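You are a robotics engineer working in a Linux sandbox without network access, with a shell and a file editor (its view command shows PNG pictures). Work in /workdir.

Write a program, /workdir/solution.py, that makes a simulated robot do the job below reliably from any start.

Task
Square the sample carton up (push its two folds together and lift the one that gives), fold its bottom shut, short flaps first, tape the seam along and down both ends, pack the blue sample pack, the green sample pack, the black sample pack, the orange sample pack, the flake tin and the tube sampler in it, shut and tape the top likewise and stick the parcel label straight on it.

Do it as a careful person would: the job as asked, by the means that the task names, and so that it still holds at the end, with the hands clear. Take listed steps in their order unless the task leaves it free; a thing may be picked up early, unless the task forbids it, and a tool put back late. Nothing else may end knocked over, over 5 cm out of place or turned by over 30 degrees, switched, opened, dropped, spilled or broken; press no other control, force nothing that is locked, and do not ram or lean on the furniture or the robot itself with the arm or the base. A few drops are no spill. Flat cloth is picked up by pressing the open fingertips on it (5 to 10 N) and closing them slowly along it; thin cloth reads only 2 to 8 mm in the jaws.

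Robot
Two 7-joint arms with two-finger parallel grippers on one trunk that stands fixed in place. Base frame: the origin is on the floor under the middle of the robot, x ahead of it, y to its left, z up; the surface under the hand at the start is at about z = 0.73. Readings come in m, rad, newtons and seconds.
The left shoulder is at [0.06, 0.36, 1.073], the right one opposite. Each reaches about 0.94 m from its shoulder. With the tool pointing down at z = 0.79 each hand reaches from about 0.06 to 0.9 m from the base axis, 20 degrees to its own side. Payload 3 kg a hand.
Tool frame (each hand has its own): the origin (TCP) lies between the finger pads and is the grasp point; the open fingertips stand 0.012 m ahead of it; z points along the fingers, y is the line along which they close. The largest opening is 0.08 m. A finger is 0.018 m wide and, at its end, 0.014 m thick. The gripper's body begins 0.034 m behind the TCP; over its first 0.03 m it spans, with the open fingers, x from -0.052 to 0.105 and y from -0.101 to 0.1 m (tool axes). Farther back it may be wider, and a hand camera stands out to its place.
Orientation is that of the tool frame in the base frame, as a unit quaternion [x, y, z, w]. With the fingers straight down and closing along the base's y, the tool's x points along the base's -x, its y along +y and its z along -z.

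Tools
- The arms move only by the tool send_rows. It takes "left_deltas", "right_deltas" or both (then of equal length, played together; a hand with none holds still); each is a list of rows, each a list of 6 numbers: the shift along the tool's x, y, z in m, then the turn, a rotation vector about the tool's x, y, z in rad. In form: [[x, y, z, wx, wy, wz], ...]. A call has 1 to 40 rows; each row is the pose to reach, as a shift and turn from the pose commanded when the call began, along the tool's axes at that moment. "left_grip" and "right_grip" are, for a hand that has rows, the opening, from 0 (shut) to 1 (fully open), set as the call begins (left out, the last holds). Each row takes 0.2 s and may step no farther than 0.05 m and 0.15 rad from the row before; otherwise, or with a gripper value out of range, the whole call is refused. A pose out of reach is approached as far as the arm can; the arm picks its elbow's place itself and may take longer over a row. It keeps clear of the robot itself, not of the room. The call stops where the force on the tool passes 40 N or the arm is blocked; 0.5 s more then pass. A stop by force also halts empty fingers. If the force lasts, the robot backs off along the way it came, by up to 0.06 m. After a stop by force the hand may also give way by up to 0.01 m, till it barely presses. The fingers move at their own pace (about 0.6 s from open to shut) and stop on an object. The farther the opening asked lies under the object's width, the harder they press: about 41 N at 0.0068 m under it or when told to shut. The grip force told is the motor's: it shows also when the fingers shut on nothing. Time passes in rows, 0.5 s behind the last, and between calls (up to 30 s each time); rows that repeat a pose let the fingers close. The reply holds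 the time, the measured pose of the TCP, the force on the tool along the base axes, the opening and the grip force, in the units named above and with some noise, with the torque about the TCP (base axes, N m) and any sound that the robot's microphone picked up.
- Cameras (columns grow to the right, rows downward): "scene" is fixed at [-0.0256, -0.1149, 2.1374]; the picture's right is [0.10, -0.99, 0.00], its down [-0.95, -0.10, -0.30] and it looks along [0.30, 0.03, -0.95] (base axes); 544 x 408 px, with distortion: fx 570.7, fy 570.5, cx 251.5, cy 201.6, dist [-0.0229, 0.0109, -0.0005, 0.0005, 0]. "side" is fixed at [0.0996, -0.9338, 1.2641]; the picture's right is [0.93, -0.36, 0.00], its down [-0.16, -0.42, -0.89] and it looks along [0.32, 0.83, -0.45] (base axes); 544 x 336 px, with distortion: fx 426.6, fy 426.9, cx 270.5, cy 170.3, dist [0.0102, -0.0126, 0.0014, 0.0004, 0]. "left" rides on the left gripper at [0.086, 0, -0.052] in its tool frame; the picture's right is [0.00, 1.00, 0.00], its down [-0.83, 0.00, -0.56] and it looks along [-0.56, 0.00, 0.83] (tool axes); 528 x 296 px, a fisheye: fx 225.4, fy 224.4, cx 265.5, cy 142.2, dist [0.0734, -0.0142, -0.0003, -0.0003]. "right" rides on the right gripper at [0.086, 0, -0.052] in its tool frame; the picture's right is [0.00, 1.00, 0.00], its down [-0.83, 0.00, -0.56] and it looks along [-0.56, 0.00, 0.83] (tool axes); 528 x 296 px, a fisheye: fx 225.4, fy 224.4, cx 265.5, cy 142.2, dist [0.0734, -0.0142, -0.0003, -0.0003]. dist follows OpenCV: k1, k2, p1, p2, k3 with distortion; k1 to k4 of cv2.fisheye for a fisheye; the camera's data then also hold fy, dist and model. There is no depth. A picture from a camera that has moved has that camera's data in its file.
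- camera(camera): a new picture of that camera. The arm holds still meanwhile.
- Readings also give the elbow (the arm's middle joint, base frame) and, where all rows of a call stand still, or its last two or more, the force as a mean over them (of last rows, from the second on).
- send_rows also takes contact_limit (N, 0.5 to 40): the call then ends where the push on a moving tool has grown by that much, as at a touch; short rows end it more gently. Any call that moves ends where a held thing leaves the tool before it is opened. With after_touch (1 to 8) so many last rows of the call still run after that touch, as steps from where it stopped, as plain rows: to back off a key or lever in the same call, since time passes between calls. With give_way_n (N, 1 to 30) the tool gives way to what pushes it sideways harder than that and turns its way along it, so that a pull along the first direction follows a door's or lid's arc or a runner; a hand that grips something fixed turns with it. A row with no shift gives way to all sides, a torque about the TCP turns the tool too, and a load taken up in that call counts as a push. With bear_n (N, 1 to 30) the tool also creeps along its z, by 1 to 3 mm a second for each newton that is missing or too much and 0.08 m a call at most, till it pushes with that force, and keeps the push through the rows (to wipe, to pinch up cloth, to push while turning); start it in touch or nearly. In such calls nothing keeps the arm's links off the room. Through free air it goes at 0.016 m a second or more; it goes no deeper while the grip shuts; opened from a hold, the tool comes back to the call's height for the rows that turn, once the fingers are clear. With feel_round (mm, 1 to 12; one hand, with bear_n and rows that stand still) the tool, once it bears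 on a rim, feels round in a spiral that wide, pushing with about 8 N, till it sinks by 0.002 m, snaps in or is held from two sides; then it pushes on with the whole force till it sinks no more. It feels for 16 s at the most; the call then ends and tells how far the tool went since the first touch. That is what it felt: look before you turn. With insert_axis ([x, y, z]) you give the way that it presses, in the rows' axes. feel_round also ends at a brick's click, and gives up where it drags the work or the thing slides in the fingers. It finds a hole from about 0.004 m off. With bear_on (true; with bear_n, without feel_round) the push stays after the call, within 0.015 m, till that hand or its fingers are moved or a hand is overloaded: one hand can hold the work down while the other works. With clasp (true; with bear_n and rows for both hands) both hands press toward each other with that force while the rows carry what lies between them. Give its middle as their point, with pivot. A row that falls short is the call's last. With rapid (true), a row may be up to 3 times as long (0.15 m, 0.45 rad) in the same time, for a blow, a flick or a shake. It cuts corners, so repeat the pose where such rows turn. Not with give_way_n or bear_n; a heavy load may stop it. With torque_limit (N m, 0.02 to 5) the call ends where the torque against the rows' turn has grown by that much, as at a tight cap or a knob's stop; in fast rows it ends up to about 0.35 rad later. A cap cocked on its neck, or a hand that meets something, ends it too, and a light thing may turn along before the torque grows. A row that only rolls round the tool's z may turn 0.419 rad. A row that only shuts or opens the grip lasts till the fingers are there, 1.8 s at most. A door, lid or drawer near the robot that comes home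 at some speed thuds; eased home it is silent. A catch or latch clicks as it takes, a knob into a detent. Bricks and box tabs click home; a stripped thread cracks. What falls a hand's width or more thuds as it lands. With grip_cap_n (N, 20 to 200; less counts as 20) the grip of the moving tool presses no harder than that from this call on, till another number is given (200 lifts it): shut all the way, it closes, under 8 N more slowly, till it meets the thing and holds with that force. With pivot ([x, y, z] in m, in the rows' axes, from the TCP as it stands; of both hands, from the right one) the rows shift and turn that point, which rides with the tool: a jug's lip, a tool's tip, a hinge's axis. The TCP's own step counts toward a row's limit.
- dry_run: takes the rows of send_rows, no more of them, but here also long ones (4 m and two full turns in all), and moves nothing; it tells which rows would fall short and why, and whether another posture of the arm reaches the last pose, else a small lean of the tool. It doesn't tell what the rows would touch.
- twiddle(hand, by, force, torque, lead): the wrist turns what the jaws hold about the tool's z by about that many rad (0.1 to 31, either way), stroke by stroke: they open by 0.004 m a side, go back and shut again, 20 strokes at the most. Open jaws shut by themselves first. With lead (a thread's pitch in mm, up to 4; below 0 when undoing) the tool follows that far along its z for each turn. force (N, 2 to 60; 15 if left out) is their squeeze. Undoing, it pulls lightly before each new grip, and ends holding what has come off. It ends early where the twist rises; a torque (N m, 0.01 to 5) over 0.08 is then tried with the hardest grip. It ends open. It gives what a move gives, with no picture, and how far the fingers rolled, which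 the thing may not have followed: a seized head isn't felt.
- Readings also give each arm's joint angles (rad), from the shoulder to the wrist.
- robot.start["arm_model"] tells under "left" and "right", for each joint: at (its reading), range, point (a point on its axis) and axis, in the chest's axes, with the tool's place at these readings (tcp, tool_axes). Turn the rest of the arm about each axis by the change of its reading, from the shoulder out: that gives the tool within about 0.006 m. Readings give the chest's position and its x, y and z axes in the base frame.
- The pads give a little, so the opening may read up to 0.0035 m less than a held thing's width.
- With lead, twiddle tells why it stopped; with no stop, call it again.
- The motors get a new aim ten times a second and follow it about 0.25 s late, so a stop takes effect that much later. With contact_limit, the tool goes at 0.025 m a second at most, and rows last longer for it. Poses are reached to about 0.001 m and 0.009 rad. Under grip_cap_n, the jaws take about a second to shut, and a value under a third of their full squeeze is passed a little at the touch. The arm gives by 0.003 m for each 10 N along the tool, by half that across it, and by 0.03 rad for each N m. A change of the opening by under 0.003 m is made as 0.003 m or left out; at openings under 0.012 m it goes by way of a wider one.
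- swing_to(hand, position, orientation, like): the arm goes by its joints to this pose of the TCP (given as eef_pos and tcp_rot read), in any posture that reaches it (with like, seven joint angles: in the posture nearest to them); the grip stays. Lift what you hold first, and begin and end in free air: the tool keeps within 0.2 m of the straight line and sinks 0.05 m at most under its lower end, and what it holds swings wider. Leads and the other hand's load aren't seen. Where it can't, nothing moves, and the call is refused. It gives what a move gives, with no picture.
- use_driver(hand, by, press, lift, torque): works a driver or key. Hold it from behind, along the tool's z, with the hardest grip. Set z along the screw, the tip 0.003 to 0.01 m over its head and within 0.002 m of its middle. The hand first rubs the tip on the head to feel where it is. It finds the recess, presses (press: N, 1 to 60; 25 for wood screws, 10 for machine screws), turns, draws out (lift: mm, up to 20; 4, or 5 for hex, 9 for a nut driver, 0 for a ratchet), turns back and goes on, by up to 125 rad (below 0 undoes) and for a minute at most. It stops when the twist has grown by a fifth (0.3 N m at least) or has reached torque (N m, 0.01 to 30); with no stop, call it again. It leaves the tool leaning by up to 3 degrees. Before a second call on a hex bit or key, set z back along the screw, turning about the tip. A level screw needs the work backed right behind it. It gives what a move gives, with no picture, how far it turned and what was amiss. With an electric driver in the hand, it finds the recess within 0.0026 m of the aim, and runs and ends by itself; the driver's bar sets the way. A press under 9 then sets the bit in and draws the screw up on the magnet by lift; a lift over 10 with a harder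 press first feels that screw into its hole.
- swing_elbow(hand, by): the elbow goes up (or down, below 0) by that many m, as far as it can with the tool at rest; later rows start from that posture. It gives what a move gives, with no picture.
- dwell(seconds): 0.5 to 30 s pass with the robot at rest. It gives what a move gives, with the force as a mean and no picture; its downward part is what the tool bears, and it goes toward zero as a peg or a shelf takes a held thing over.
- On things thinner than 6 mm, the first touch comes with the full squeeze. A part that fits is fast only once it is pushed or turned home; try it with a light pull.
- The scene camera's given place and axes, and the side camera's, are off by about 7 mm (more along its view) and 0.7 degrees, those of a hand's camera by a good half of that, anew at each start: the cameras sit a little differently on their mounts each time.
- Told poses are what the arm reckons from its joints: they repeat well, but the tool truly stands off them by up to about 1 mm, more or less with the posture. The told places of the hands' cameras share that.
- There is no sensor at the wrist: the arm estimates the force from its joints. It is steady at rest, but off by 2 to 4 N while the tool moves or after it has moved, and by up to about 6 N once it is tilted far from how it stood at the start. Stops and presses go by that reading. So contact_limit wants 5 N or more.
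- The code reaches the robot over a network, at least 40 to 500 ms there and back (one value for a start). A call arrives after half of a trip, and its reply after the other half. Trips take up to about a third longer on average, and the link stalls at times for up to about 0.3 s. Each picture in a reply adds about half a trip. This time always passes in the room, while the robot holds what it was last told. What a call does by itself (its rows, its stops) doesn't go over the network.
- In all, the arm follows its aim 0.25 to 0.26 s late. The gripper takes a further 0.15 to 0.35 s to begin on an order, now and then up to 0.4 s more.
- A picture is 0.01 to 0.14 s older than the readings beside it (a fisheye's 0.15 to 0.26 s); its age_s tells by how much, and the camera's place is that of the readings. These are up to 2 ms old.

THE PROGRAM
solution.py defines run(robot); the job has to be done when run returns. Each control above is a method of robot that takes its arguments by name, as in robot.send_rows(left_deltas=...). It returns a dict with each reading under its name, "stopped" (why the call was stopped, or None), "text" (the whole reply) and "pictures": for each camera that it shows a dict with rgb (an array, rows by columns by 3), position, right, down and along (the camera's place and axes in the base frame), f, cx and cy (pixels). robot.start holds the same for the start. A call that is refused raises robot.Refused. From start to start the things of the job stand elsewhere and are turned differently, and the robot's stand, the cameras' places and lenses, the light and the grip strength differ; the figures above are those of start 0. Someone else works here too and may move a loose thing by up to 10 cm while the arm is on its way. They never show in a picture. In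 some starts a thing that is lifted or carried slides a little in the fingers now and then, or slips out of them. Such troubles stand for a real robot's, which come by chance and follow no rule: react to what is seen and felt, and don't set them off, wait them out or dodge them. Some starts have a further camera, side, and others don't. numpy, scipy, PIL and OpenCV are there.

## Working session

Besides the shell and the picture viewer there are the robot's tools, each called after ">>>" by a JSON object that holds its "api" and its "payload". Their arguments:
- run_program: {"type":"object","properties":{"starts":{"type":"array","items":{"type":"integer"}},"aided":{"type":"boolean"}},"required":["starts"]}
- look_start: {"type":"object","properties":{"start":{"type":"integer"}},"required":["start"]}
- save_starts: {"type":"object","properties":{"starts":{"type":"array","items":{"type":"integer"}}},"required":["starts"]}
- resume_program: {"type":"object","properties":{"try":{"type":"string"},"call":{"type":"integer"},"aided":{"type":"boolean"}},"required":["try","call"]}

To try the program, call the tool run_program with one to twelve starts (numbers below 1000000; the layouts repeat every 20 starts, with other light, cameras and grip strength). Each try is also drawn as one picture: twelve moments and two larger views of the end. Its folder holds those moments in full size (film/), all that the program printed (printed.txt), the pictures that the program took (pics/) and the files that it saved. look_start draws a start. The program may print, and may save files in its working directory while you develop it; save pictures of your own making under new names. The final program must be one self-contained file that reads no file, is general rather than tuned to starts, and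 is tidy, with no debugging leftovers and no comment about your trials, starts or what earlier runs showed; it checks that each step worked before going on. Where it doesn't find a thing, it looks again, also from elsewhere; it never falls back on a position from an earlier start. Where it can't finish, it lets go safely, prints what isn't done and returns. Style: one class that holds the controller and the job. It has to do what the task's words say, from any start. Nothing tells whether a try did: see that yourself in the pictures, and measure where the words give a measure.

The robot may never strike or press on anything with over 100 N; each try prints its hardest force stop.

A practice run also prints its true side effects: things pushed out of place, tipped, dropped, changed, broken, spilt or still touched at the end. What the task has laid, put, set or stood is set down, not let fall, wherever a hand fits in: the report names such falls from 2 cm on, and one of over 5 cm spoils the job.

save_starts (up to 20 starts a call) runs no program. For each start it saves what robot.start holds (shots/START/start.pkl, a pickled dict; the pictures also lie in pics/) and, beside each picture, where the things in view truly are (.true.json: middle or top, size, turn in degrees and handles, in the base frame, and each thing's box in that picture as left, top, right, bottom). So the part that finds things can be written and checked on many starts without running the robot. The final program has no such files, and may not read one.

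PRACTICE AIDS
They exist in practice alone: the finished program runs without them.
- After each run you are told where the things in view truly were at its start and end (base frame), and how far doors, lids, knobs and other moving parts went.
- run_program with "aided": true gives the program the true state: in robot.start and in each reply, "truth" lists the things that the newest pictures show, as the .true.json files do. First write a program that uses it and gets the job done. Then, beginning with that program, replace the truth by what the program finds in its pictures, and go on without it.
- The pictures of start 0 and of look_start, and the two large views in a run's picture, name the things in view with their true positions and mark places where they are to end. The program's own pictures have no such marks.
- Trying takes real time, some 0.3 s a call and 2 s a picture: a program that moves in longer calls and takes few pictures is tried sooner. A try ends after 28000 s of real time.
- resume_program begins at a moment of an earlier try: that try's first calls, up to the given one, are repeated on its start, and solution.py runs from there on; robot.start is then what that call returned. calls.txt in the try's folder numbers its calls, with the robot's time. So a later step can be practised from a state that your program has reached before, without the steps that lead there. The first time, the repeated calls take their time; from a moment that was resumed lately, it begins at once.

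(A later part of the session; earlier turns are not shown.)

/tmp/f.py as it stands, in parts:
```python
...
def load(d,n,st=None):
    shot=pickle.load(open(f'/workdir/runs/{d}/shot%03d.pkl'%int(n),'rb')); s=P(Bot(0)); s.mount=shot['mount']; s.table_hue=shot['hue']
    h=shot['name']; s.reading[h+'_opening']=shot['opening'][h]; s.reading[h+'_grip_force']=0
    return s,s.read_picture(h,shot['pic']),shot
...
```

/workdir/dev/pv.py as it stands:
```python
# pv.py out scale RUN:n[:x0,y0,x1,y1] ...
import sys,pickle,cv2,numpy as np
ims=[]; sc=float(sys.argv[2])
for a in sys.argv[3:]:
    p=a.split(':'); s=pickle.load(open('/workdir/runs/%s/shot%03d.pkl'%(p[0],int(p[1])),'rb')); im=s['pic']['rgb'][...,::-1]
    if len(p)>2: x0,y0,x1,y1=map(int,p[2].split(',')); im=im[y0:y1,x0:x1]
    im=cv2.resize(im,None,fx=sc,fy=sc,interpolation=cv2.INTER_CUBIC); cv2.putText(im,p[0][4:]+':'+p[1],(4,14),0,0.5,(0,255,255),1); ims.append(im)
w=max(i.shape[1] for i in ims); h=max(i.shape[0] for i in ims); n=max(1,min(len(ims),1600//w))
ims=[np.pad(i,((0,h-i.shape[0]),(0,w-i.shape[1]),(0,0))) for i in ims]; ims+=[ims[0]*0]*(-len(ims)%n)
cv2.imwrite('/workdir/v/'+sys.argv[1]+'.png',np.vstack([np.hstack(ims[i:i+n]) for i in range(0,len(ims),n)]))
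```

```bash
cd /workdir; head -30 runs/086_start136/log.txt | cut -c1-330 | grep -v "^      T\|^rank"; echo; sed -n '/==== 2 stand/,$p' runs/086_start127/log.txt | grep -v "^      T" | head -36 | cut -c1-330
```

```text
==== 0 finding the things
#1 3s glide<approach<survey  l p[0.4705 0.2201 1.2298] F[ 0.7  0.7 -0.2] o0.0800 r p[ 0.4703 -0.2195  1.2301] F[ 0.5  0.  -2. ] o0.0800 
#2 3s picture<survey left 
#3 3s picture<survey right 
#4 6s glide<approach<begin  l p[0.4657 0.24   0.9274] F[0.6 0.2 0.4] o0.0800 r p[ 0.4646 -0.2997  0.926 ] F[ 0.8 -0.5 -0.5] o0.0800 
#5 6s picture<look<survey left 
#6 6s picture<look<survey right 
#7 10s glide<approach<begin  l p[0.527  0.1177 1.0257] F[ 0.7  0.7 -0.5] o0.0800 r p[ 0.5274 -0.1775  1.0263] F[ 0.4 -1.4 -1.9] o0.0800 
#8 10s picture<look<survey left 
#9 10s picture<look<survey right 
flat [  0.5374   0.0435 276.0282   2.0005] 0.786 {'left': array([-0.0009, -0.0025,  0.0022, -0.0018, -0.0186, -0.0023]), 'right': array([-0.0014, -0.0077,  0.0023,  0.002 ,  0.0109,  0.0043])}
gun [ 0.6222 -0.2817  4.5432] 0.835 0.737
label [ 0.5373 -0.4562 -5.1937] 0.297 0.791
#10 14s glide<approach<survey  l p[0.3801 0.2203 1.2289] F[ 0.4 -1.6  0. ] o0.0800 r p[ 0.3788 -0.2209  1.2294] F[ 0.8  0.3 -0.8] o0.0800 
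#11 14s picture<survey left 
#12 14s picture<survey right 
#13 18s glide<approach<begin  l p[0.4566 0.2324 0.9267] F[ 0.5 -1.6 -0.3] o0.0800 r p[ 0.4575 -0.3075  0.9268] F[ 0.1 -1.6 -0.7] o0.0800 
#14 18s picture<look<survey left 
#15 18s picture<look<survey right 
#16 21s glide<approach<begin  l p[0.5179 0.1105 1.0258] F[ 1.4  0.1 -1.1] o0.0800 r p[ 0.519  -0.1847  1.026 ] F[ 0.7 -2.  -1.1] o0.0800 
#17 21s picture<look<survey left 
#18 21s picture<look<survey right 
flat [  0.537    0.0436 276.0595   2.0005] 0.816 {'left': array([-0.0004, -0.0028,  0.0022, -0.0012, -0.0199, -0.0037]), 'right': array([-0.0012, -0.0082,  0.0018, -0.0003,  0.0103,  0.0032])}

==== 2 standing it up
rank ('right', 0, 1) [1. 1. 1. 1.]
places 314 [ 0.443   0.0178 20.    ] 0.62
rank ('right', 0, 1, 180) [1.     1.     1.     0.6856]
#58 120s glide<park<approach  l p[0.4201 0.4987 1.1001] F[-0.1  1.7 -1.4] o0.0800 
#59 123s glide<approach<begin  r p[0.3384 0.0645 1.0103] F[-0.5 -1.1  1. ] o0.0322 right hand out of reach, approached as far as the arm can: row 11 (row 11: the arm would meet the other arm; short by 0.012 m and 0.087 rad)
TROUBLE standing it up a pose was out of reach
#60 126s back_off<back_off  l p[0.4221 0.5076 1.1752] F[-0.7  2.1 -0.1] o0.0800 
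#61 128s back_off<back_off  r p[0.3365 0.065  1.0114] F[-0.4 -0.6  1.5] o0.0470 right hand out of reach, approached as far as the arm can: row 1 (row 1: the arm would meet the other arm; short by 0.005 m and 0.0 rad)
#62 129s back_off<back_off  r p[0.3365 0.065  1.0113] F[-0.6 -0.8  1.6] o0.0470 right hand out of reach, approached as far as the arm can: row 1 (row 1: the arm would meet the other arm; short by 0.012 m and 0.0 rad)
#63 130s glide<park<back_off  l p[0.4199 0.5008 1.1   ] F[-0.7  0.6 -0.4] o0.0800 
#64 131s glide<rise<park  r p[0.3361 0.0644 1.0799] F[-1.1 -0.4  0.4] o0.0470 
#65 135s glide<park<back_off  r p[ 0.4186 -0.5002  1.0997] F[-0.1 -0.3 -0.6] o0.0470 
elbow [[ 0.621 -0.815 -0.826  2.478 -0.576  1.332  0.138]] [[-0.0464 -0.5483 -0.2917  2.5111 -0.1576  1.1661 -0.2289]]
#66 136s lift_elbows<glide<park  r p[ 0.4186 -0.4998  1.0998] F[ 0.5 -0.1 -0.2] o0.0470 
elbow [ 0.023 -0.562 -0.351  2.512 -0.195  1.171 -0.199]
rank (120,) [ 1.      1.      1.     -1.4969]
#67 139s glide<approach<begin  l p[0.3898 0.1311 1.0754] F[-0.8  0.9  0.2] o0.0800 r p[ 0.3896 -0.0882  1.0738] F[ 0.5  0.7 -0.8] o0.0800 
#68 139s picture<look<see_carton left 
#69 139s picture<look<see_carton right 
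carton [  0.4522   0.0177 238.5533  92.5795] 0.729
NOT WORKED standing it up
rank ('right', 0, 1) [1. 1. 1. 1.]
places 314 [ 0.443   0.0178 20.    ] 0.62
rank ('right', 0, 1, 180) [1.     1.     1.     0.6854]
#70 147s glide<park<approach  l p[0.422  0.499  1.0989] F[-1.   0.7 -1.3] o0.0800 
#71 150s glide<approach<begin  r p[0.3396 0.0649 1.0107] F[-0.5 -0.7  2.3] o0.0322 right hand out of reach, approached as far as the arm can: row 11 (row 11: the arm would meet the other arm; short by 0.01 m and 0.07 rad)
TROUBLE standing it up a pose was out of reach
#72 153s back_off<back_off  l p[0.4229 0.5078 1.1737] F[-0.5  0.5 -0.1] o0.0800 
#73 154s back_off<back_off  r p[0.3396 0.0642 1.0108] F[-0.5 -1.   2.4] o0.0472 right hand out of reach, approached as far as the arm can: row 1 (row 1: the arm would meet the other arm; short by 0.007 m and 0.0 rad)
#74 155s back_off<back_off  r p[0.3396 0.0642 1.0108] F[-0.5 -1.   2.4] o0.0472 right hand out of reach, approached as far as the arm can: row 1 (row 1: the arm would meet the other arm; short by 0.014 m and 0.0 rad)
#75 156s glide<park<back_off  l p[0.4197 0.5008 1.0999] F[ 0.5  0.  -0.9] o0.0800 
#76 157s glide<rise<park  r p[0.3395 0.0645 1.0801] F[ 0.2 -1.3  0.7] o0.0472 
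#77 161s glide<park<back_off  r p[ 0.4191 -0.5007  1.099 ] F[ 1.1 -0.1 -0.9] o0.0472 
elbow [[ 0.323 -0.646 -0.607  2.501 -0.37   1.218 -0.054]] [[-0.1176 -0.5374 -0.2302  2.5133 -0.1211  1.1567 -0.2696]]
#78 162s lift_elbows<glide<park  r p[ 0.4191 -0.5008  1.0995] F[ 0.8 -0.6 -0.5] o0.0472 
```

```bash
cd /workdir && sed -n '/==== 18 /,$p' runs/086_start132/log.txt | grep -v "^rank\|^elbow\|lift_elbows" | head -84 | cut -c1-200
```

```text
==== 18 laying the label on
places 481 [ 0.4754 -0.0509 30.3745] 1.15
#451 1072s glide<rise<park  l p[0.4124 0.0578 1.0805] F[-1.3  0.3  3.8] o0.0799 
#452 1076s glide<park<approach  l p[0.4187 0.5007 1.0984] F[ 0.6 -3.   3. ] o0.0799 
#453 1081s glide<approach<begin  r p[ 0.5038 -0.4773  0.9386] F[ 0.   2.  -0.4] o0.0799 
#454 1081s picture<look<take_label right 
label [ 0.5134 -0.4516 -4.1448] 0.914 0.986
#455 1083s glide<approach<take_label  r p[ 0.4471 -0.4992  0.8947] F[ 1.  -0.5 -0.8] o0.0400 
#456 1085s take_label<lay_label  r p[ 0.4507 -0.451   0.8408] F[ 1.   0.6 -0.5] o0.0400 
#457 1087s take_label<lay_label  r p[ 0.4714 -0.4528  0.8118] F[ 0.9 -0.1 -0.8] o0.0400 
#458 1089s take_label<lay_label  r p[ 0.4761 -0.4526  0.832 ] F[-0.4 -0.6 -3.6] o0.0400 
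#459 1092s squeeze<take_label<lay_label  r p[ 0.4741 -0.4527  0.8316] F[-3.3  0.2 -1. ] o0.0003 
      T pack0+1=0.054,0.001,0.749,y1,t0 pack0-1=-0.038,0.003,0.749,y-0,t0 pack1+1=0.055,-0.002,0.772,y1,t0 pack1-1=-0.039,-0.000,0.772,y-0,t0  tin2+1=0.044,0.001,0.795,y1,t0 pler2-1=-0.038,0.000,0.800
#460 1097s take_label<lay_label  r p[ 0.5096 -0.4541  0.9837] F[ 0.4  0.4 -1.1] o0.0003 
#461 1097s picture<take_label<lay_label right 
label [ 0.4858 -0.4622 45.0547] 0.117 0.015
#462 1101s glide<approach<begin  l p[0.4127 0.0574 1.0441] F[ 0.3 -1.   1.6] o0.0799 
#463 1101s picture<look<see_carton left 
carton [ 0.4755 -0.0503 30.4544 89.7785 97.0806 90.     90.     90.      0.104 ] 0.701
#464 1102s glide<rise<park  l p[0.4124 0.0586 1.0801] F[-2.2  0.8  0.7] o0.0799 
#465 1106s glide<park<approach  l p[0.4205 0.5    1.1014] F[-1.2 -1.5  0.9] o0.0799 
#466 1109s glide<approach<begin  r p[ 0.52   -0.0725  1.0387] F[ 1.2 -0.6 -2.5] o0.0003 
      T label=[0.533,-0.067,0.992],-59.0,73
#467 1109s picture<confirm_carton<lay_label right 
      T label=[0.532,-0.068,0.992],-59.0,75
carton [ 0.4755 -0.0501 30.4374 87.0077 97.0806 90.     90.     90.      0.104 ] 0.37
carton [ 0.4817 -0.0455 29.7879 94.101  97.0806 93.0223 92.1431 91.8492  0.104 ] 0.683
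#468 1113s lay_label  r p[ 0.5218 -0.0742  0.9615] F[ 1.4  0.3 -0.1] o0.0003 
      T label=[0.534,-0.069,0.914],-60.0,75
#469 1115s lay_label  r p[ 0.5217 -0.074   0.9389] F[-0.3  1.8  0.1] o0.0003 
      T label=[0.534,-0.069,0.892],-60.0,75
#470 1118s lay_label  r p[ 0.4728 -0.1027  0.8769] F[ 0.9 -0.5 -0.3] o0.0003 
      T c=[0.437,0.019,0.782],30.0,90 in=[0.478,-0.051,0.738] label=[0.509,-0.084,0.86],-60.0,21
#471 1120s lay_label  r p[ 0.4721 -0.1034  0.8652] F[ 1.3 -1.9 -1.4] o0.0003 
      T label=[0.509,-0.083,0.854],-60.0,3
#472 1123s squeeze<release<lay_label  r p[ 0.472  -0.1034  0.8655] F[ 2.4  0.5 -1.8] o0.0143 
      T pack0+1=0.055,-0.001,0.749,y2,t0 pack0-1=-0.038,0.002,0.749,y-0,t0 pack1-1=-0.039,-0.001,0.771,y-0,t0  tin2+1=0.045,0.001,0.795,y1,t0 pler2-1=-0.039,-0.000,0.799,y-0,t0 label=[0.512,-0.088,0.8
#473 1126s lay_label  r p[ 0.4618 -0.1307  0.9285] F[ 0.2  1.5 -2.6] o0.0143 
      T label=[0.479,-0.123,0.884],-62.0,61
#474 1130s glide<approach<begin  l p[0.4113 0.0589 1.046 ] F[-3.1  1.4  1.1] o0.0799 r p[ 0.4118 -0.16    1.0464] F[ 0.  -0.2 -1.7] o0.0799 
      T label=[0.459,-0.174,1.0],-19.0,89
      T label=[0.457,-0.171,0.999],19.0,90
#476 1132s picture<look<see_carton left 
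      T label=[0.457,-0.17,0.999],26.0,90
#477 1132s picture<look<see_carton right 
      T label=[0.456,-0.169,0.999],36.0,90
carton [  0.4762  -0.0512  30.3139  90.2494 100.3825  90.      90.      90.       0.104 ] 0.662
label [ 0.5641 -0.0749  5.5638] 0.173 0.103
NOT WORKED laying the label on
places 481 [ 0.4762 -0.0512 30.3139] 1.15
#478 1134s glide<rise<park  l p[0.4112 0.0593 1.0802] F[-3.  -0.4  2.2] o0.0799 
      T label=[0.454,-0.168,0.999],58.0,90
#479 1138s glide<park<approach  l p[0.4193 0.5004 1.1009] F[-1.6  0.9  1.4] o0.0799 
      T label=[0.455,-0.17,0.999],33.0,90
#480 1143s glide<approach<begin  r p[ 0.514  -0.4729  0.9375] F[-0.5  1.4 -0.7] o0.0799 
#481 1143s picture<look<take_label right 
label [ 0.5484 -0.5501 -4.055 ] 0.211 0.38
#482 1145s glide<approach<begin  r p[ 0.5127 -0.4604  1.0176] F[ 1.6  1.  -2.9] o0.0799 
#483 1145s picture<look<take_label right 
label [ 0.4646 -0.5324 17.1614] 0.448 0.493
#484 1148s glide<approach<take_label  r p[ 0.4186 -0.5994  0.8953] F[ 0.9  1.3 -1.2] o0.0400 
#485 1149s take_label<lay_label  r p[ 0.405  -0.5498  0.8406] F[ 1.2 -1.2  0. ] o0.0400 
#486 1151s take_label<lay_label  r p[ 0.425  -0.5438  0.8115] F[ 1.5 -0.3 -0.6] o0.0400 
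#487 1153s take_label<lay_label  r p[ 0.4293 -0.5433  0.832 ] F[ 0.2 -0.6 -2.8] o0.0400 
#488 1156s squeeze<take_label<lay_label  r p[ 0.4293 -0.5433  0.832 ] F[ 0.2 -0.5 -2.8] o0.0000 
      T pack0+1=0.055,0.001,0.749,y2,t0 pack0-1=-0.038,0.003,0.749,y-0,t0 pack1+1=0.055,-0.001,0.772,y1,t0 pack1-1=-0.038,0.001,0.771,y-0,t0  tin2+1=0.045,0.002,0.795,y1,t0 pler2-1=-0.039,0.001,0.799,
#489 1161s take_label<lay_label  r p[ 0.4618 -0.5331  0.9839] F[ 0.1  0.  -3.8] o0.0000 
#490 1161s picture<take_label<lay_label right 
label [ 0.4556 -0.5451 -0.3594] 0.213 0.216
#491 1166s glide<approach<begin  l p[0.4133 0.0591 1.043 ] F[-2.6 -0.2  1. ] o0.0799 
#492 1166s picture<look<see_carton left 
carton [  0.476   -0.0504  30.6536  89.9908 107.5284  90.      90.      90.       0.104 ] 0.592 [  0.476   -0.0504  30.6536  89.9908 107.5284  90.      90.      90.       0.104 ] 0.592
#493 1168s glide<rise<park  l p[0.4127 0.0585 1.0801] F[-2.1  0.7  2.1] o0.0799 
#494 1172s glide<park<approach  l p[0.4207 0.4996 1.101 ] F[-1.6  1.5  2.6] o0.0799 
#495 1174s glide<rise<swing  r p[ 0.4613 -0.5331  1.0791] F[ 1.4 -0.6 -2. ] o0.0000 
#496 1178s swing<approach<begin  r p[ 0.4728 -0.1994  1.1399] F[-0.7  0.6 -2.2] o0.0000 
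      T label=[0.489,-0.169,1.094],31.0,83
#497 1179s swing<approach<begin  r p[ 0.4721 -0.0986  1.0408] F[-0.2  0.  -0.7] o0.0000 
      T label=[0.486,-0.065,0.995],31.0,79
#498 1180s approach<begin<lay_label  r p[ 0.4719 -0.0989  1.041 ] F[ 0.1  1.8 -1. ] o0.0000 
      T label=[0.488,-0.068,0.995],31.0,83
#499 1180s picture<confirm_carton<lay_label right 
carton [  0.4761  -0.0505  30.6675  91.6266 107.5284  90.      90.      90.       0.104 ] 0.146
carton [  0.476   -0.0548  30.4813  93.9224 107.5284  90.      92.5789  92.4413   0.104 ] 0.669
```

```bash
cd /workdir && for d in runs/086_start1{20,21,23,26,30,31,32,33,37,39} runs/084_start1{02,04,05,08,09,14,15}; do echo -n "${d: -3} "; sed -n '/==== 18 /,$p' $d/log.txt | awk '/s lay_label  r|squeeze<release<lay/{n++; if(n<=6){match($0,/p\[[^]]*\]/); s=substr($0,RSTART,RLENGTH); split(s,a," "); printf " | z%s", a[length(a)]; f=1}} /label=/{if(f&&n<=6){match($0,/label=.*/); s=substr($0,RSTART+6); sub(/^\[[^,]*,[^,]*,/,"",s); printf " %s", s; f=0}}'; echo; done | cut -c1-230; python3 dev/pv.py a 1.0 086_start136:3 086_start136:6 086_start132:461 086_start132:467 086_start132:477 086_start132:476
```

```text
120  | z0.9603] 0.912],-54.0,75 | z0.9382] 0.89],-54.0,75 | z0.8766] 0.859],-54.0,19 | z] 0.853],-54.0,1 | z0.8651] 0.852],-54.0,2 | z0.9281] 0.835],-54.0,0
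121  | z0.9595] 0.921],80.0,75 | z0.9373] 0.899],80.0,75 | z0.8745] 0.863],80.0,29 | z0.8636] 0.857],80.0,14 | z0.8631] 0.856],80.0,15 | z0.9205] 0.835],80.0,1
123  | z0.9611] 0.914],120.0,75 | z0.9388] 0.892],120.0,75 | z0.8767] 0.86],120.0,20 | z0.8647] 0.854],120.0,2 | z0.8648] 0.853],120.0,3 | z] 0.836],125.0,2
126  | z0.9606] 0.911],110.0,75 | z0.9385] 0.889],110.0,74 | z0.8761] 0.858],110.0,16 | z0.8656] 0.853],110.0,0 | z0.8648] 0.851],110.0,0 | z0.9306] 0.835],110.0,0
130  | z] 0.911],-61.0,75 | z0.9392] 0.889],-61.0,74 | z0.8773] 0.859],-61.0,14 | z0.8663] 0.853],-61.0,0 | z0.8663] 0.852],-61.0,1 | z0.9299] 0.836],-61.0,2
131  | z0.9587] 0.913],-90.0,74 | z0.9364] 0.89],-90.0,74 | z0.8737] 0.859],-90.0,18 | z0.8625] 0.853],-90.0,0 | z0.8626] 0.852],-90.0,1 | z0.9125] 0.835],-89.0,1
132  | z0.9615] 0.914],-60.0,75 | z0.9389] 0.892],-60.0,75 | z0.8769] 0.86],-60.0,21 | z0.8652] 0.854],-60.0,3 | z0.8655] 0.854],-67.0,17 | z0.9285] 0.884],-62.0,61
133  | z0.9606] 0.912],100.0,75 | z0.9388] 0.891],100.0,75 | z0.8769] 0.859],100.0,19 | z0.8647] 0.853],100.0,1 | z0.8647] 0.852],100.0,0 | z0.9284] 0.835],100.0,0
137  | z0.9605] 0.91],-91.0,74 | z0.9381] 0.889],-91.0,80 | z0.8758] 0.857],-91.0,14 | z0.8664] 0.853],-91.0,0 | z0.8664] 0.851],-91.0,0 | z0.9274] 0.878],-100.0,91
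139  | z0.9607] 0.911],100.0,75 | z0.9386] 0.889],100.0,71 | z0.8764] 0.858],100.0,15 | z0.8666] 0.853],100.0,0 | z0.8666] 0.852],100.0,1 | z0.9298] 0.835],101.0,0
102  | z0.9609] 0.911],121.0,74 | z0.9383] 0.889],121.0,70 | z0.8764] 0.858],121.0,12 | z0.8674] 0.853],121.0,1 | z0.8674] 0.852],121.0,0 | z0.9335] 0.836],124.0,2
104  | z0.9606] 0.9],-60.0,75 | z0.9384] 0.884],-60.0,41 | z0.8766] 0.853],-60.0,0 | z0.8763] 0.853],-60.0,0 | z0.8764] 0.852],-60.0,0 | z0.9401] 0.835],-59.0,0
105  | z0.9607] 0.91],124.0,74 | z] 0.889],124.0,73 | z0.8771] 0.858],124.0,16 | z] 0.853],124.0,0 | z0.8671] 0.851],124.0,0 | z0.9327] 0.835],124.0,0
108  | z0.9599] 0.91],-51.0,75 | z0.9381] 0.889],-51.0,76 | z0.8756] 0.857],-51.0,14 | z0.8662] 0.853],-51.0,0 | z0.8663] 0.852],-51.0,1 | z0.9297] 0.835],-54.0,0
109  | z0.9608] 0.911],-67.0,74 | z0.9385] 0.889],-67.0,73 | z] 0.858],-67.0,15 | z0.8658] 0.853],-67.0,0 | z0.8657] 0.851],-67.0,0 | z0.9275] 0.835],-67.0,0
114  | z0.9607] 0.912],-52.0,75 | z0.9387] 0.89],-52.0,75 | z0.8765] 0.859],-52.0,18 | z0.8652] 0.853],-52.0,1 | z0.8652] 0.852],-52.0,0 | z0.9277] 0.835],-52.0,0
115  | z0.9613] 0.911],111.0,75 | z0.9391] 0.889],111.0,73 | z0.8768] 0.858],111.0,13 | z0.8666] 0.853],110.0,0 | z0.8667] 0.851],111.0,0 | z] 0.835],111.0,0
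```

View /workdir/v/a.png

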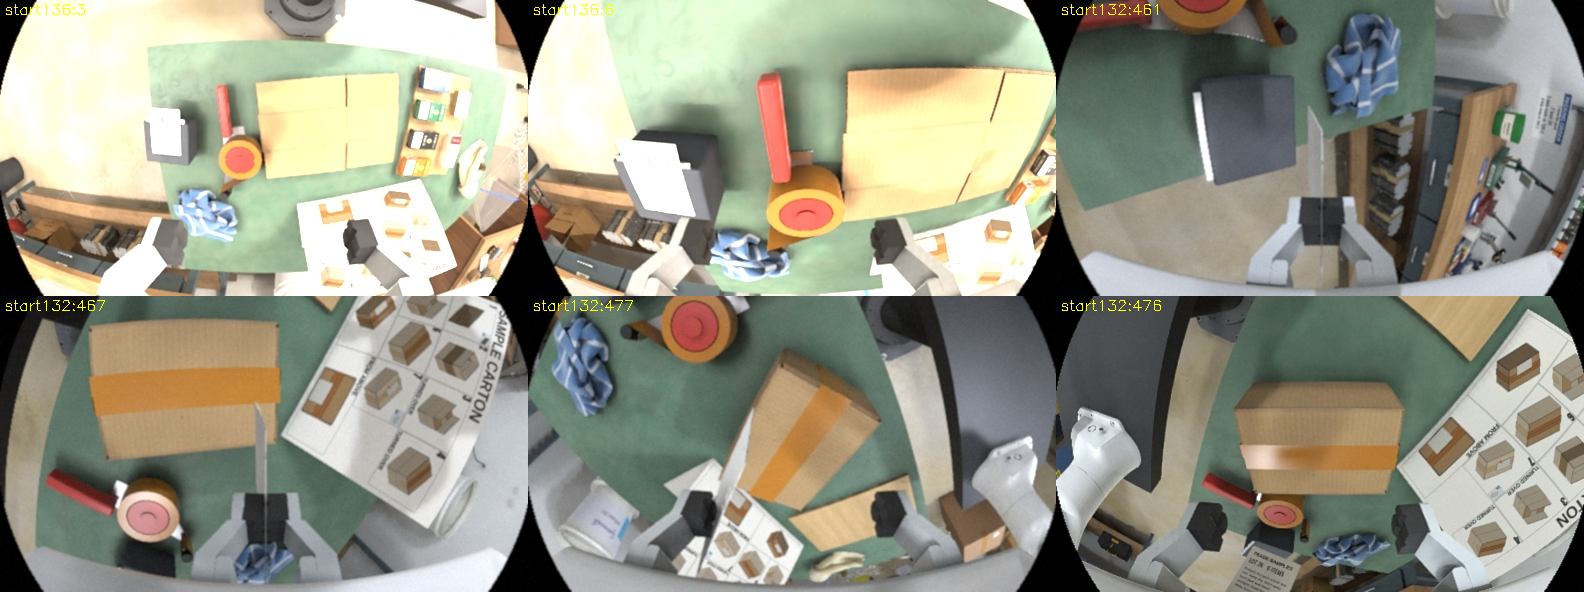

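```bash
cd /workdir && python3 - <<'EOF'
import pickle,glob,numpy as np,re
out=[]
for d in sorted(glob.glob('/workdir/runs/08[0-6]*')):
    try: l=[pickle.load(open(d+'/shot%03d.pkl'%n,'rb'))['pic']['rgb'].astype(float) for n in (2,3)]
    except Exception: continue
    lv=[]
    for rgb in l:
        log=np.log(rgb+8); h=np.dstack([log[...,0]-log[...,1],log[...,2]-log[...,1]]); g=(np.abs(h-(-0.16,-0.11))<(0.11,0.13)).all(2)&(rgb[...,1]>45); lv.append(int(np.median(rgb[...,1][g])))
    out.append((d.split('start')[1],*lv))
print(sorted(set(out),key=lambda t:-max(t[1:])))
for d in sorted(glob.glob('/workdir/runs/08[46]*')):
    print(d[-3:],' '.join('%s/%s'%m for m in re.findall(r'^label \[.*\] (\S+) (\S+)',open(d+'/log.txt').read(),re.M)[:6]))
EOF
grep -B6 "TROUBLE" runs/086_start120/log.txt | grep "^#\|TROUBLE\|^places\|pitch" | cut -c1-290
```

```text
[('136', 92, 214), ('44', 87, 142), ('44', 88, 142), ('57', 131, 116), ('109', 128, 109), ('46', 91, 126), ('46', 92, 126), ('58', 124, 99), ('79', 122, 104), ('132', 118, 110), ('41', 118, 92), ('107', 118, 116), ('43', 117, 112), ('43', 117, 111), ('120', 115, 100), ('121', 115, 97), ('53', 115, 93), ('76', 90, 114), ('45', 97, 113), ('45', 97, 112), ('40', 102, 112), ('40', 101, 111), ('68', 111, 104), ('117', 110, 98), ('137', 109, 103), ('50', 106, 109), ('71', 92, 109), ('130', 103, 109), ('123', 105, 108), ('113', 108, 108), ('74', 108, 98), ('118', 107, 107), ('131', 92, 107), ('114', 106, 99), ('49', 106, 102), ('103', 105, 91), ('47', 104, 86), ('47', 104, 85), ('133', 91, 101), ('139', 94, 101), ('42', 100, 80), ('127', 98, 88), ('115', 82, 98), ('75', 91, 96), ('126', 95, 90), ('52', 93, 91), ('105', 82, 90), ('108', 83, 89), ('102', 74, 86), ('104', 78, 77)]
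102 0.786/0.732 0.903/0.986 0.072/0 0.825/0.603 0.825/0.603 0.7/0.555
103 0.879/0.731 0.887/0.851 0.139/0.158 0.531/0.284 0.181/0.405 0.204/0.203
104 0.758/0.467 0.903/0.953 0.079/0.027 0.906/0.844 0.906/0.844 0.9/0.814
105 0.854/0.643 0.933/0.986 0.09/0.027 0.809/0.603 0.809/0.603 0.809/0.595
107 0.872/0.539
108 0.763/0.851 0.926/0.892 0.101/0.014 0.77/0.555 0.77/0.555 0.765/0.555
109 0.846/0.919 0.88/0.986 0.134/0.015 0.771/0.755 0.771/0.755 0.776/0.747
113 0.894/0.907
114 0.868/0.617 0.873/0.986 0.103/0.044 0.781/0.616 0.781/0.616 0.784/0.612
115 0.933/0.773 0.929/0.986 0.101/0.042 0.754/0.608 0.754/0.608 0.749/0.595
117 0.916/0.864
118 0.894/0.908
120 0.778/0.719 0.837/0.986 0.119/0.029 0.802/0.608 0.802/0.608 0.779/0.603
121 0.813/0.819 0.911/0.777 0.074/0 0.764/0.54 0.764/0.54 0.785/0.656
123 0.8/0.49 0.839/0.899 0.049/0.027 0.751/0.658 0.751/0.658 0.735/0.612
126 0.841/0.55 0.908/0.986 0.078/0.027 0.832/0.802 0.832/0.802 0.824/0.797
127 0.898/0.536
130 0.899/0.769 0.911/0.986 0.11/0.044 0.791/0.612 0.791/0.612 0.779/0.608
131 0.902/0.683 0.893/0.986 0.037/0 0.82/0.548 0.82/0.548 0.832/0.615
132 0.815/0.338 0.824/0.475 0.914/0.986 0.117/0.015 0.173/0.103 0.211/0.38
133 0.86/0.477 0.904/0.973 0.11/0.051 0.791/0.651 0.791/0.651 0.787/0.609
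136 0.297/0.791 0.319/0.779 0.247/0.662 0.286/0.569 0.289/0.74 0.311/0.729
137 0.807/0.895 0.885/0.973 0.149/0.045 0.764/0.7 0.764/0.7 0.772/0.777
139 0.902/0.959 0.913/0.98 0.108/0.029 0.773/0.786 0.773/0.786 0.771/0.795
#159 369s put_gun_back<tape_seam  r p[ 0.3298 -0.3798  0.7566] F[ 1.6 -1.3 -2.7] o0.0218 g38 M[-0.04  0.45 -0.09] stopped in row 23 (right hand): the force on the tool changed by as much as was asked; the commanded pose now lies on the row's line, as far along as the tool got
#160 371s squeeze<release<put_gun_back  r p[ 0.3298 -0.3798  0.7566] F[ 1.8 -1.5  0.3] o0.0477 
#161 372s put_gun_back<tape_seam  r p[ 0.325  -0.3804  0.7568] F[ 0.7 -0.5  0.3] o0.0477 
#162 374s put_gun_back<tape_seam  r p[ 0.3255 -0.3802  0.8022] F[ 0.6 -1.   1.2] o0.0477 
#163 376s rise<park<approach  r p[ 0.3503 -0.382   0.8518] F[-0.3 -1.1  1.3] o0.0477 right hand out of reach, approached as far as the arm can: row 3 (row 3: joint 6, 7 at its end (1 is at the shoulder); short by 0.013 m and 0.0 rad)
TROUBLE taping the bottom a pose was out of reach
#169 384s rise<park<approach  r p[ 0.3511 -0.3885  0.8639] F[ 0.1 -0.8  1.3] o0.0629 right hand out of reach, approached as far as the arm can: row 2 (row 2: joint 6, 7 at its end (1 is at the shoulder); short by 0.037 m and 0.0 rad)
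places 245 [ 0.406  -0.0411 40.    ] 0.349
pitch 38 38
places 245 [ 0.4072 -0.0412 40.0194] 0.501
#170 390s rise<swing<approach  r p[ 0.3521 -0.3889  0.8656] F[ 0.4 -1.4  0.6] o0.0629 right hand out of reach, approached as far as the arm can: row 2 (row 2: joint 6, 7 at its end (1 is at the shoulder); short by 0.037 m and 0.0 rad)
TROUBLE taping the bottom a pose was out of reach
#401 874s work<slide_for<slide_for_taping  l p[ 0.4316 -0.0292  0.9101] F[ 0.   1.5 -1. ] o0.0718 r p[ 0.4322 -0.2056  0.9108] F[ 2.5 -0.6  0. ] o0.0718 
#402 877s work<slide_for<slide_for_taping  l p[ 0.4324 -0.0299  0.8492] F[-0.5 -0.5  4.5] o0.0718 r p[ 0.4332 -0.2053  0.8497] F[ 0.7 -2.6  5.7] o0.0718 
#403 878s work<slide_for<slide_for_taping  
#404 883s work<slide_for<slide_for_taping  l p[0.464  0.0206 0.849 ] F[-1.8  2.3  4.5] o0.0722 r p[ 0.3349 -0.0929  0.8491] F[ 3.5 -0.9  7.2] o0.0722 stopped in row 23 (right hand): the force on the tool passed its limit at 54 N (the readings are from after the stop); the commanded pose is
TROUBLE taping the top stopped in row 23 (right hand): the force on the tool passed its limit at 54 N (the readings are from after the stop); the commanded pose is now the measured one
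#493 1081s squeeze<release<put_gun_back  r p[ 0.3317 -0.3785  0.7574] F[ 0.5 -3.4  1. ] o0.0477 
#494 1082s put_gun_back<tape_seam  r p[ 0.3273 -0.3787  0.7575] F[ 0.6 -2.5  0.2] o0.0477 
#495 1084s put_gun_back<tape_seam  r p[ 0.3276 -0.3789  0.8027] F[ 1.2 -2.7 -0.2] o0.0477 
#496 1086s rise<park<approach  r p[ 0.3521 -0.3809  0.8526] F[ 1.1 -3.4  0. ] o0.0477 right hand out of reach, approached as far as the arm can: row 3 (row 3: joint 6, 7 at its end (1 is at the shoulder); short by 0.013 m and 0.0 rad)
TROUBLE taping the top a pose was out of reach
#502 1094s rise<park<approach  r p[ 0.3528 -0.3875  0.8641] F[ 1.9 -2.9  0.5] o0.0629 right hand out of reach, approached as far as the arm can: row 2 (row 2: joint 6, 7 at its end (1 is at the shoulder); short by 0.037 m and 0.0 rad)
places 257 [ 0.3935 -0.0286 35.    ] 0.269
pitch 38 38
places 257 [ 0.3924 -0.03   35.3303] 0.413
#503 1100s rise<swing<approach  r p[ 0.3537 -0.3877  0.8662] F[ 1.1 -3.2  0.3] o0.0629 right hand out of reach, approached as far as the arm can: row 2 (row 2: joint 6, 7 at its end (1 is at the shoulder); short by 0.037 m and 0.0 rad)
TROUBLE taping the top a pose was out of reach
```

```bash
cd /workdir; ls src dev; wc -l src/*; cat dev/build.py
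```

```text
dev:
L.pkl
an.py
an1.py
an10.py
an11.py
an12.py
an13.py
an2.py
an3.py
an4.py
an5.py
an6.py
an7.py
an8.py
an9.py
base.py
bk.py
bk0.py
build.py
cal.py
cam.py
e1.py
e10.py
e11.py
e12.py
e13.py
e14.py
e15.py
e16.py
e17.py
e18.py
e19.py
e2.py
e20.py
e21.py
e22.py
e23.py
e24.py
e25.py
e26.py
e27.py
e28.py
e29.py
e3.py
e30.py
e31.py
e32.py
e4.py
e5.py
e6.py
e7.py
e8.py
e9.py
ed.py
fake.py
g1.py
h1.py
h2.py
harness.py
kin.py
lay.py
lay2.py
layouts.py
lg.sh
lv.sh
m1.py
mk.sh
mont.py
mp.py
off.py
pl.py
pv.py
seam.py
shot.py
sim.py
snd.py
src_068
src_073
src_076
src_080
src_081
src_c13
src_c19
src_c20
src_c21
st.py
st1.py
st2.py
st3.py
st4.py
st5.py
st6.py
st7.py
sum.sh
sv.py
tp.py
x1.py
x2.py
x3.py
x4.py

src:
p0_head.py
p0b_ways.py
p1_move.py
p2_see.py
p3_find.py
p4_job.py
p4b_tape.py
p4c_pack.py
p6_run.py
   265 src/p0_head.py
   331 src/p0b_ways.py
   299 src/p1_move.py
   178 src/p2_see.py
   127 src/p3_find.py
   320 src/p4_job.py
   261 src/p4b_tape.py
   180 src/p4c_pack.py
    69 src/p6_run.py
  2030 total
#!/usr/bin/env python3
# build.py [-r TRY CALL] step step ...   (no steps: final program)
import sys,os,base64,py_compile
a=sys.argv[1:]; state=None
if a and a[0]=='-r':
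    state=base64.b64encode(open('/workdir/runs/%s/state%03d.pkl'%(a[1],int(a[2])),'rb').read()).decode(); a=a[3:]
a=['job;'+'\n'+open(x[1:]).read() if x[0]=='@' else x for x in a]
src=''.join(open('/workdir/src/'+f).read() for f in sorted(os.listdir('/workdir/src')) if f.endswith('.py'))
if not a:
    import re
    src=re.sub(r'(?m)^ *self\.note\(.*\n','',src).replace('\n    def note(self, *items):\n        pass\n','')
    open('/workdir/solution.py','w').write(src+'\n\ndef run(robot):\n    Packer(robot).run()\n'); py_compile.compile('/workdir/solution.py',doraise=True); sys.exit()
src+=open('/workdir/dev/harness.py').read()+'\n\nMAXFAIL = '+os.environ.get('MF','3')+'\nSTEPS = %r\nSTATE = %r\n'%([s if '(' in s or s.startswith('job') else s+'()' for s in a],state)
open('/workdir/solution.py','w').write(src); py_compile.compile('/workdir/solution.py',doraise=True)
```

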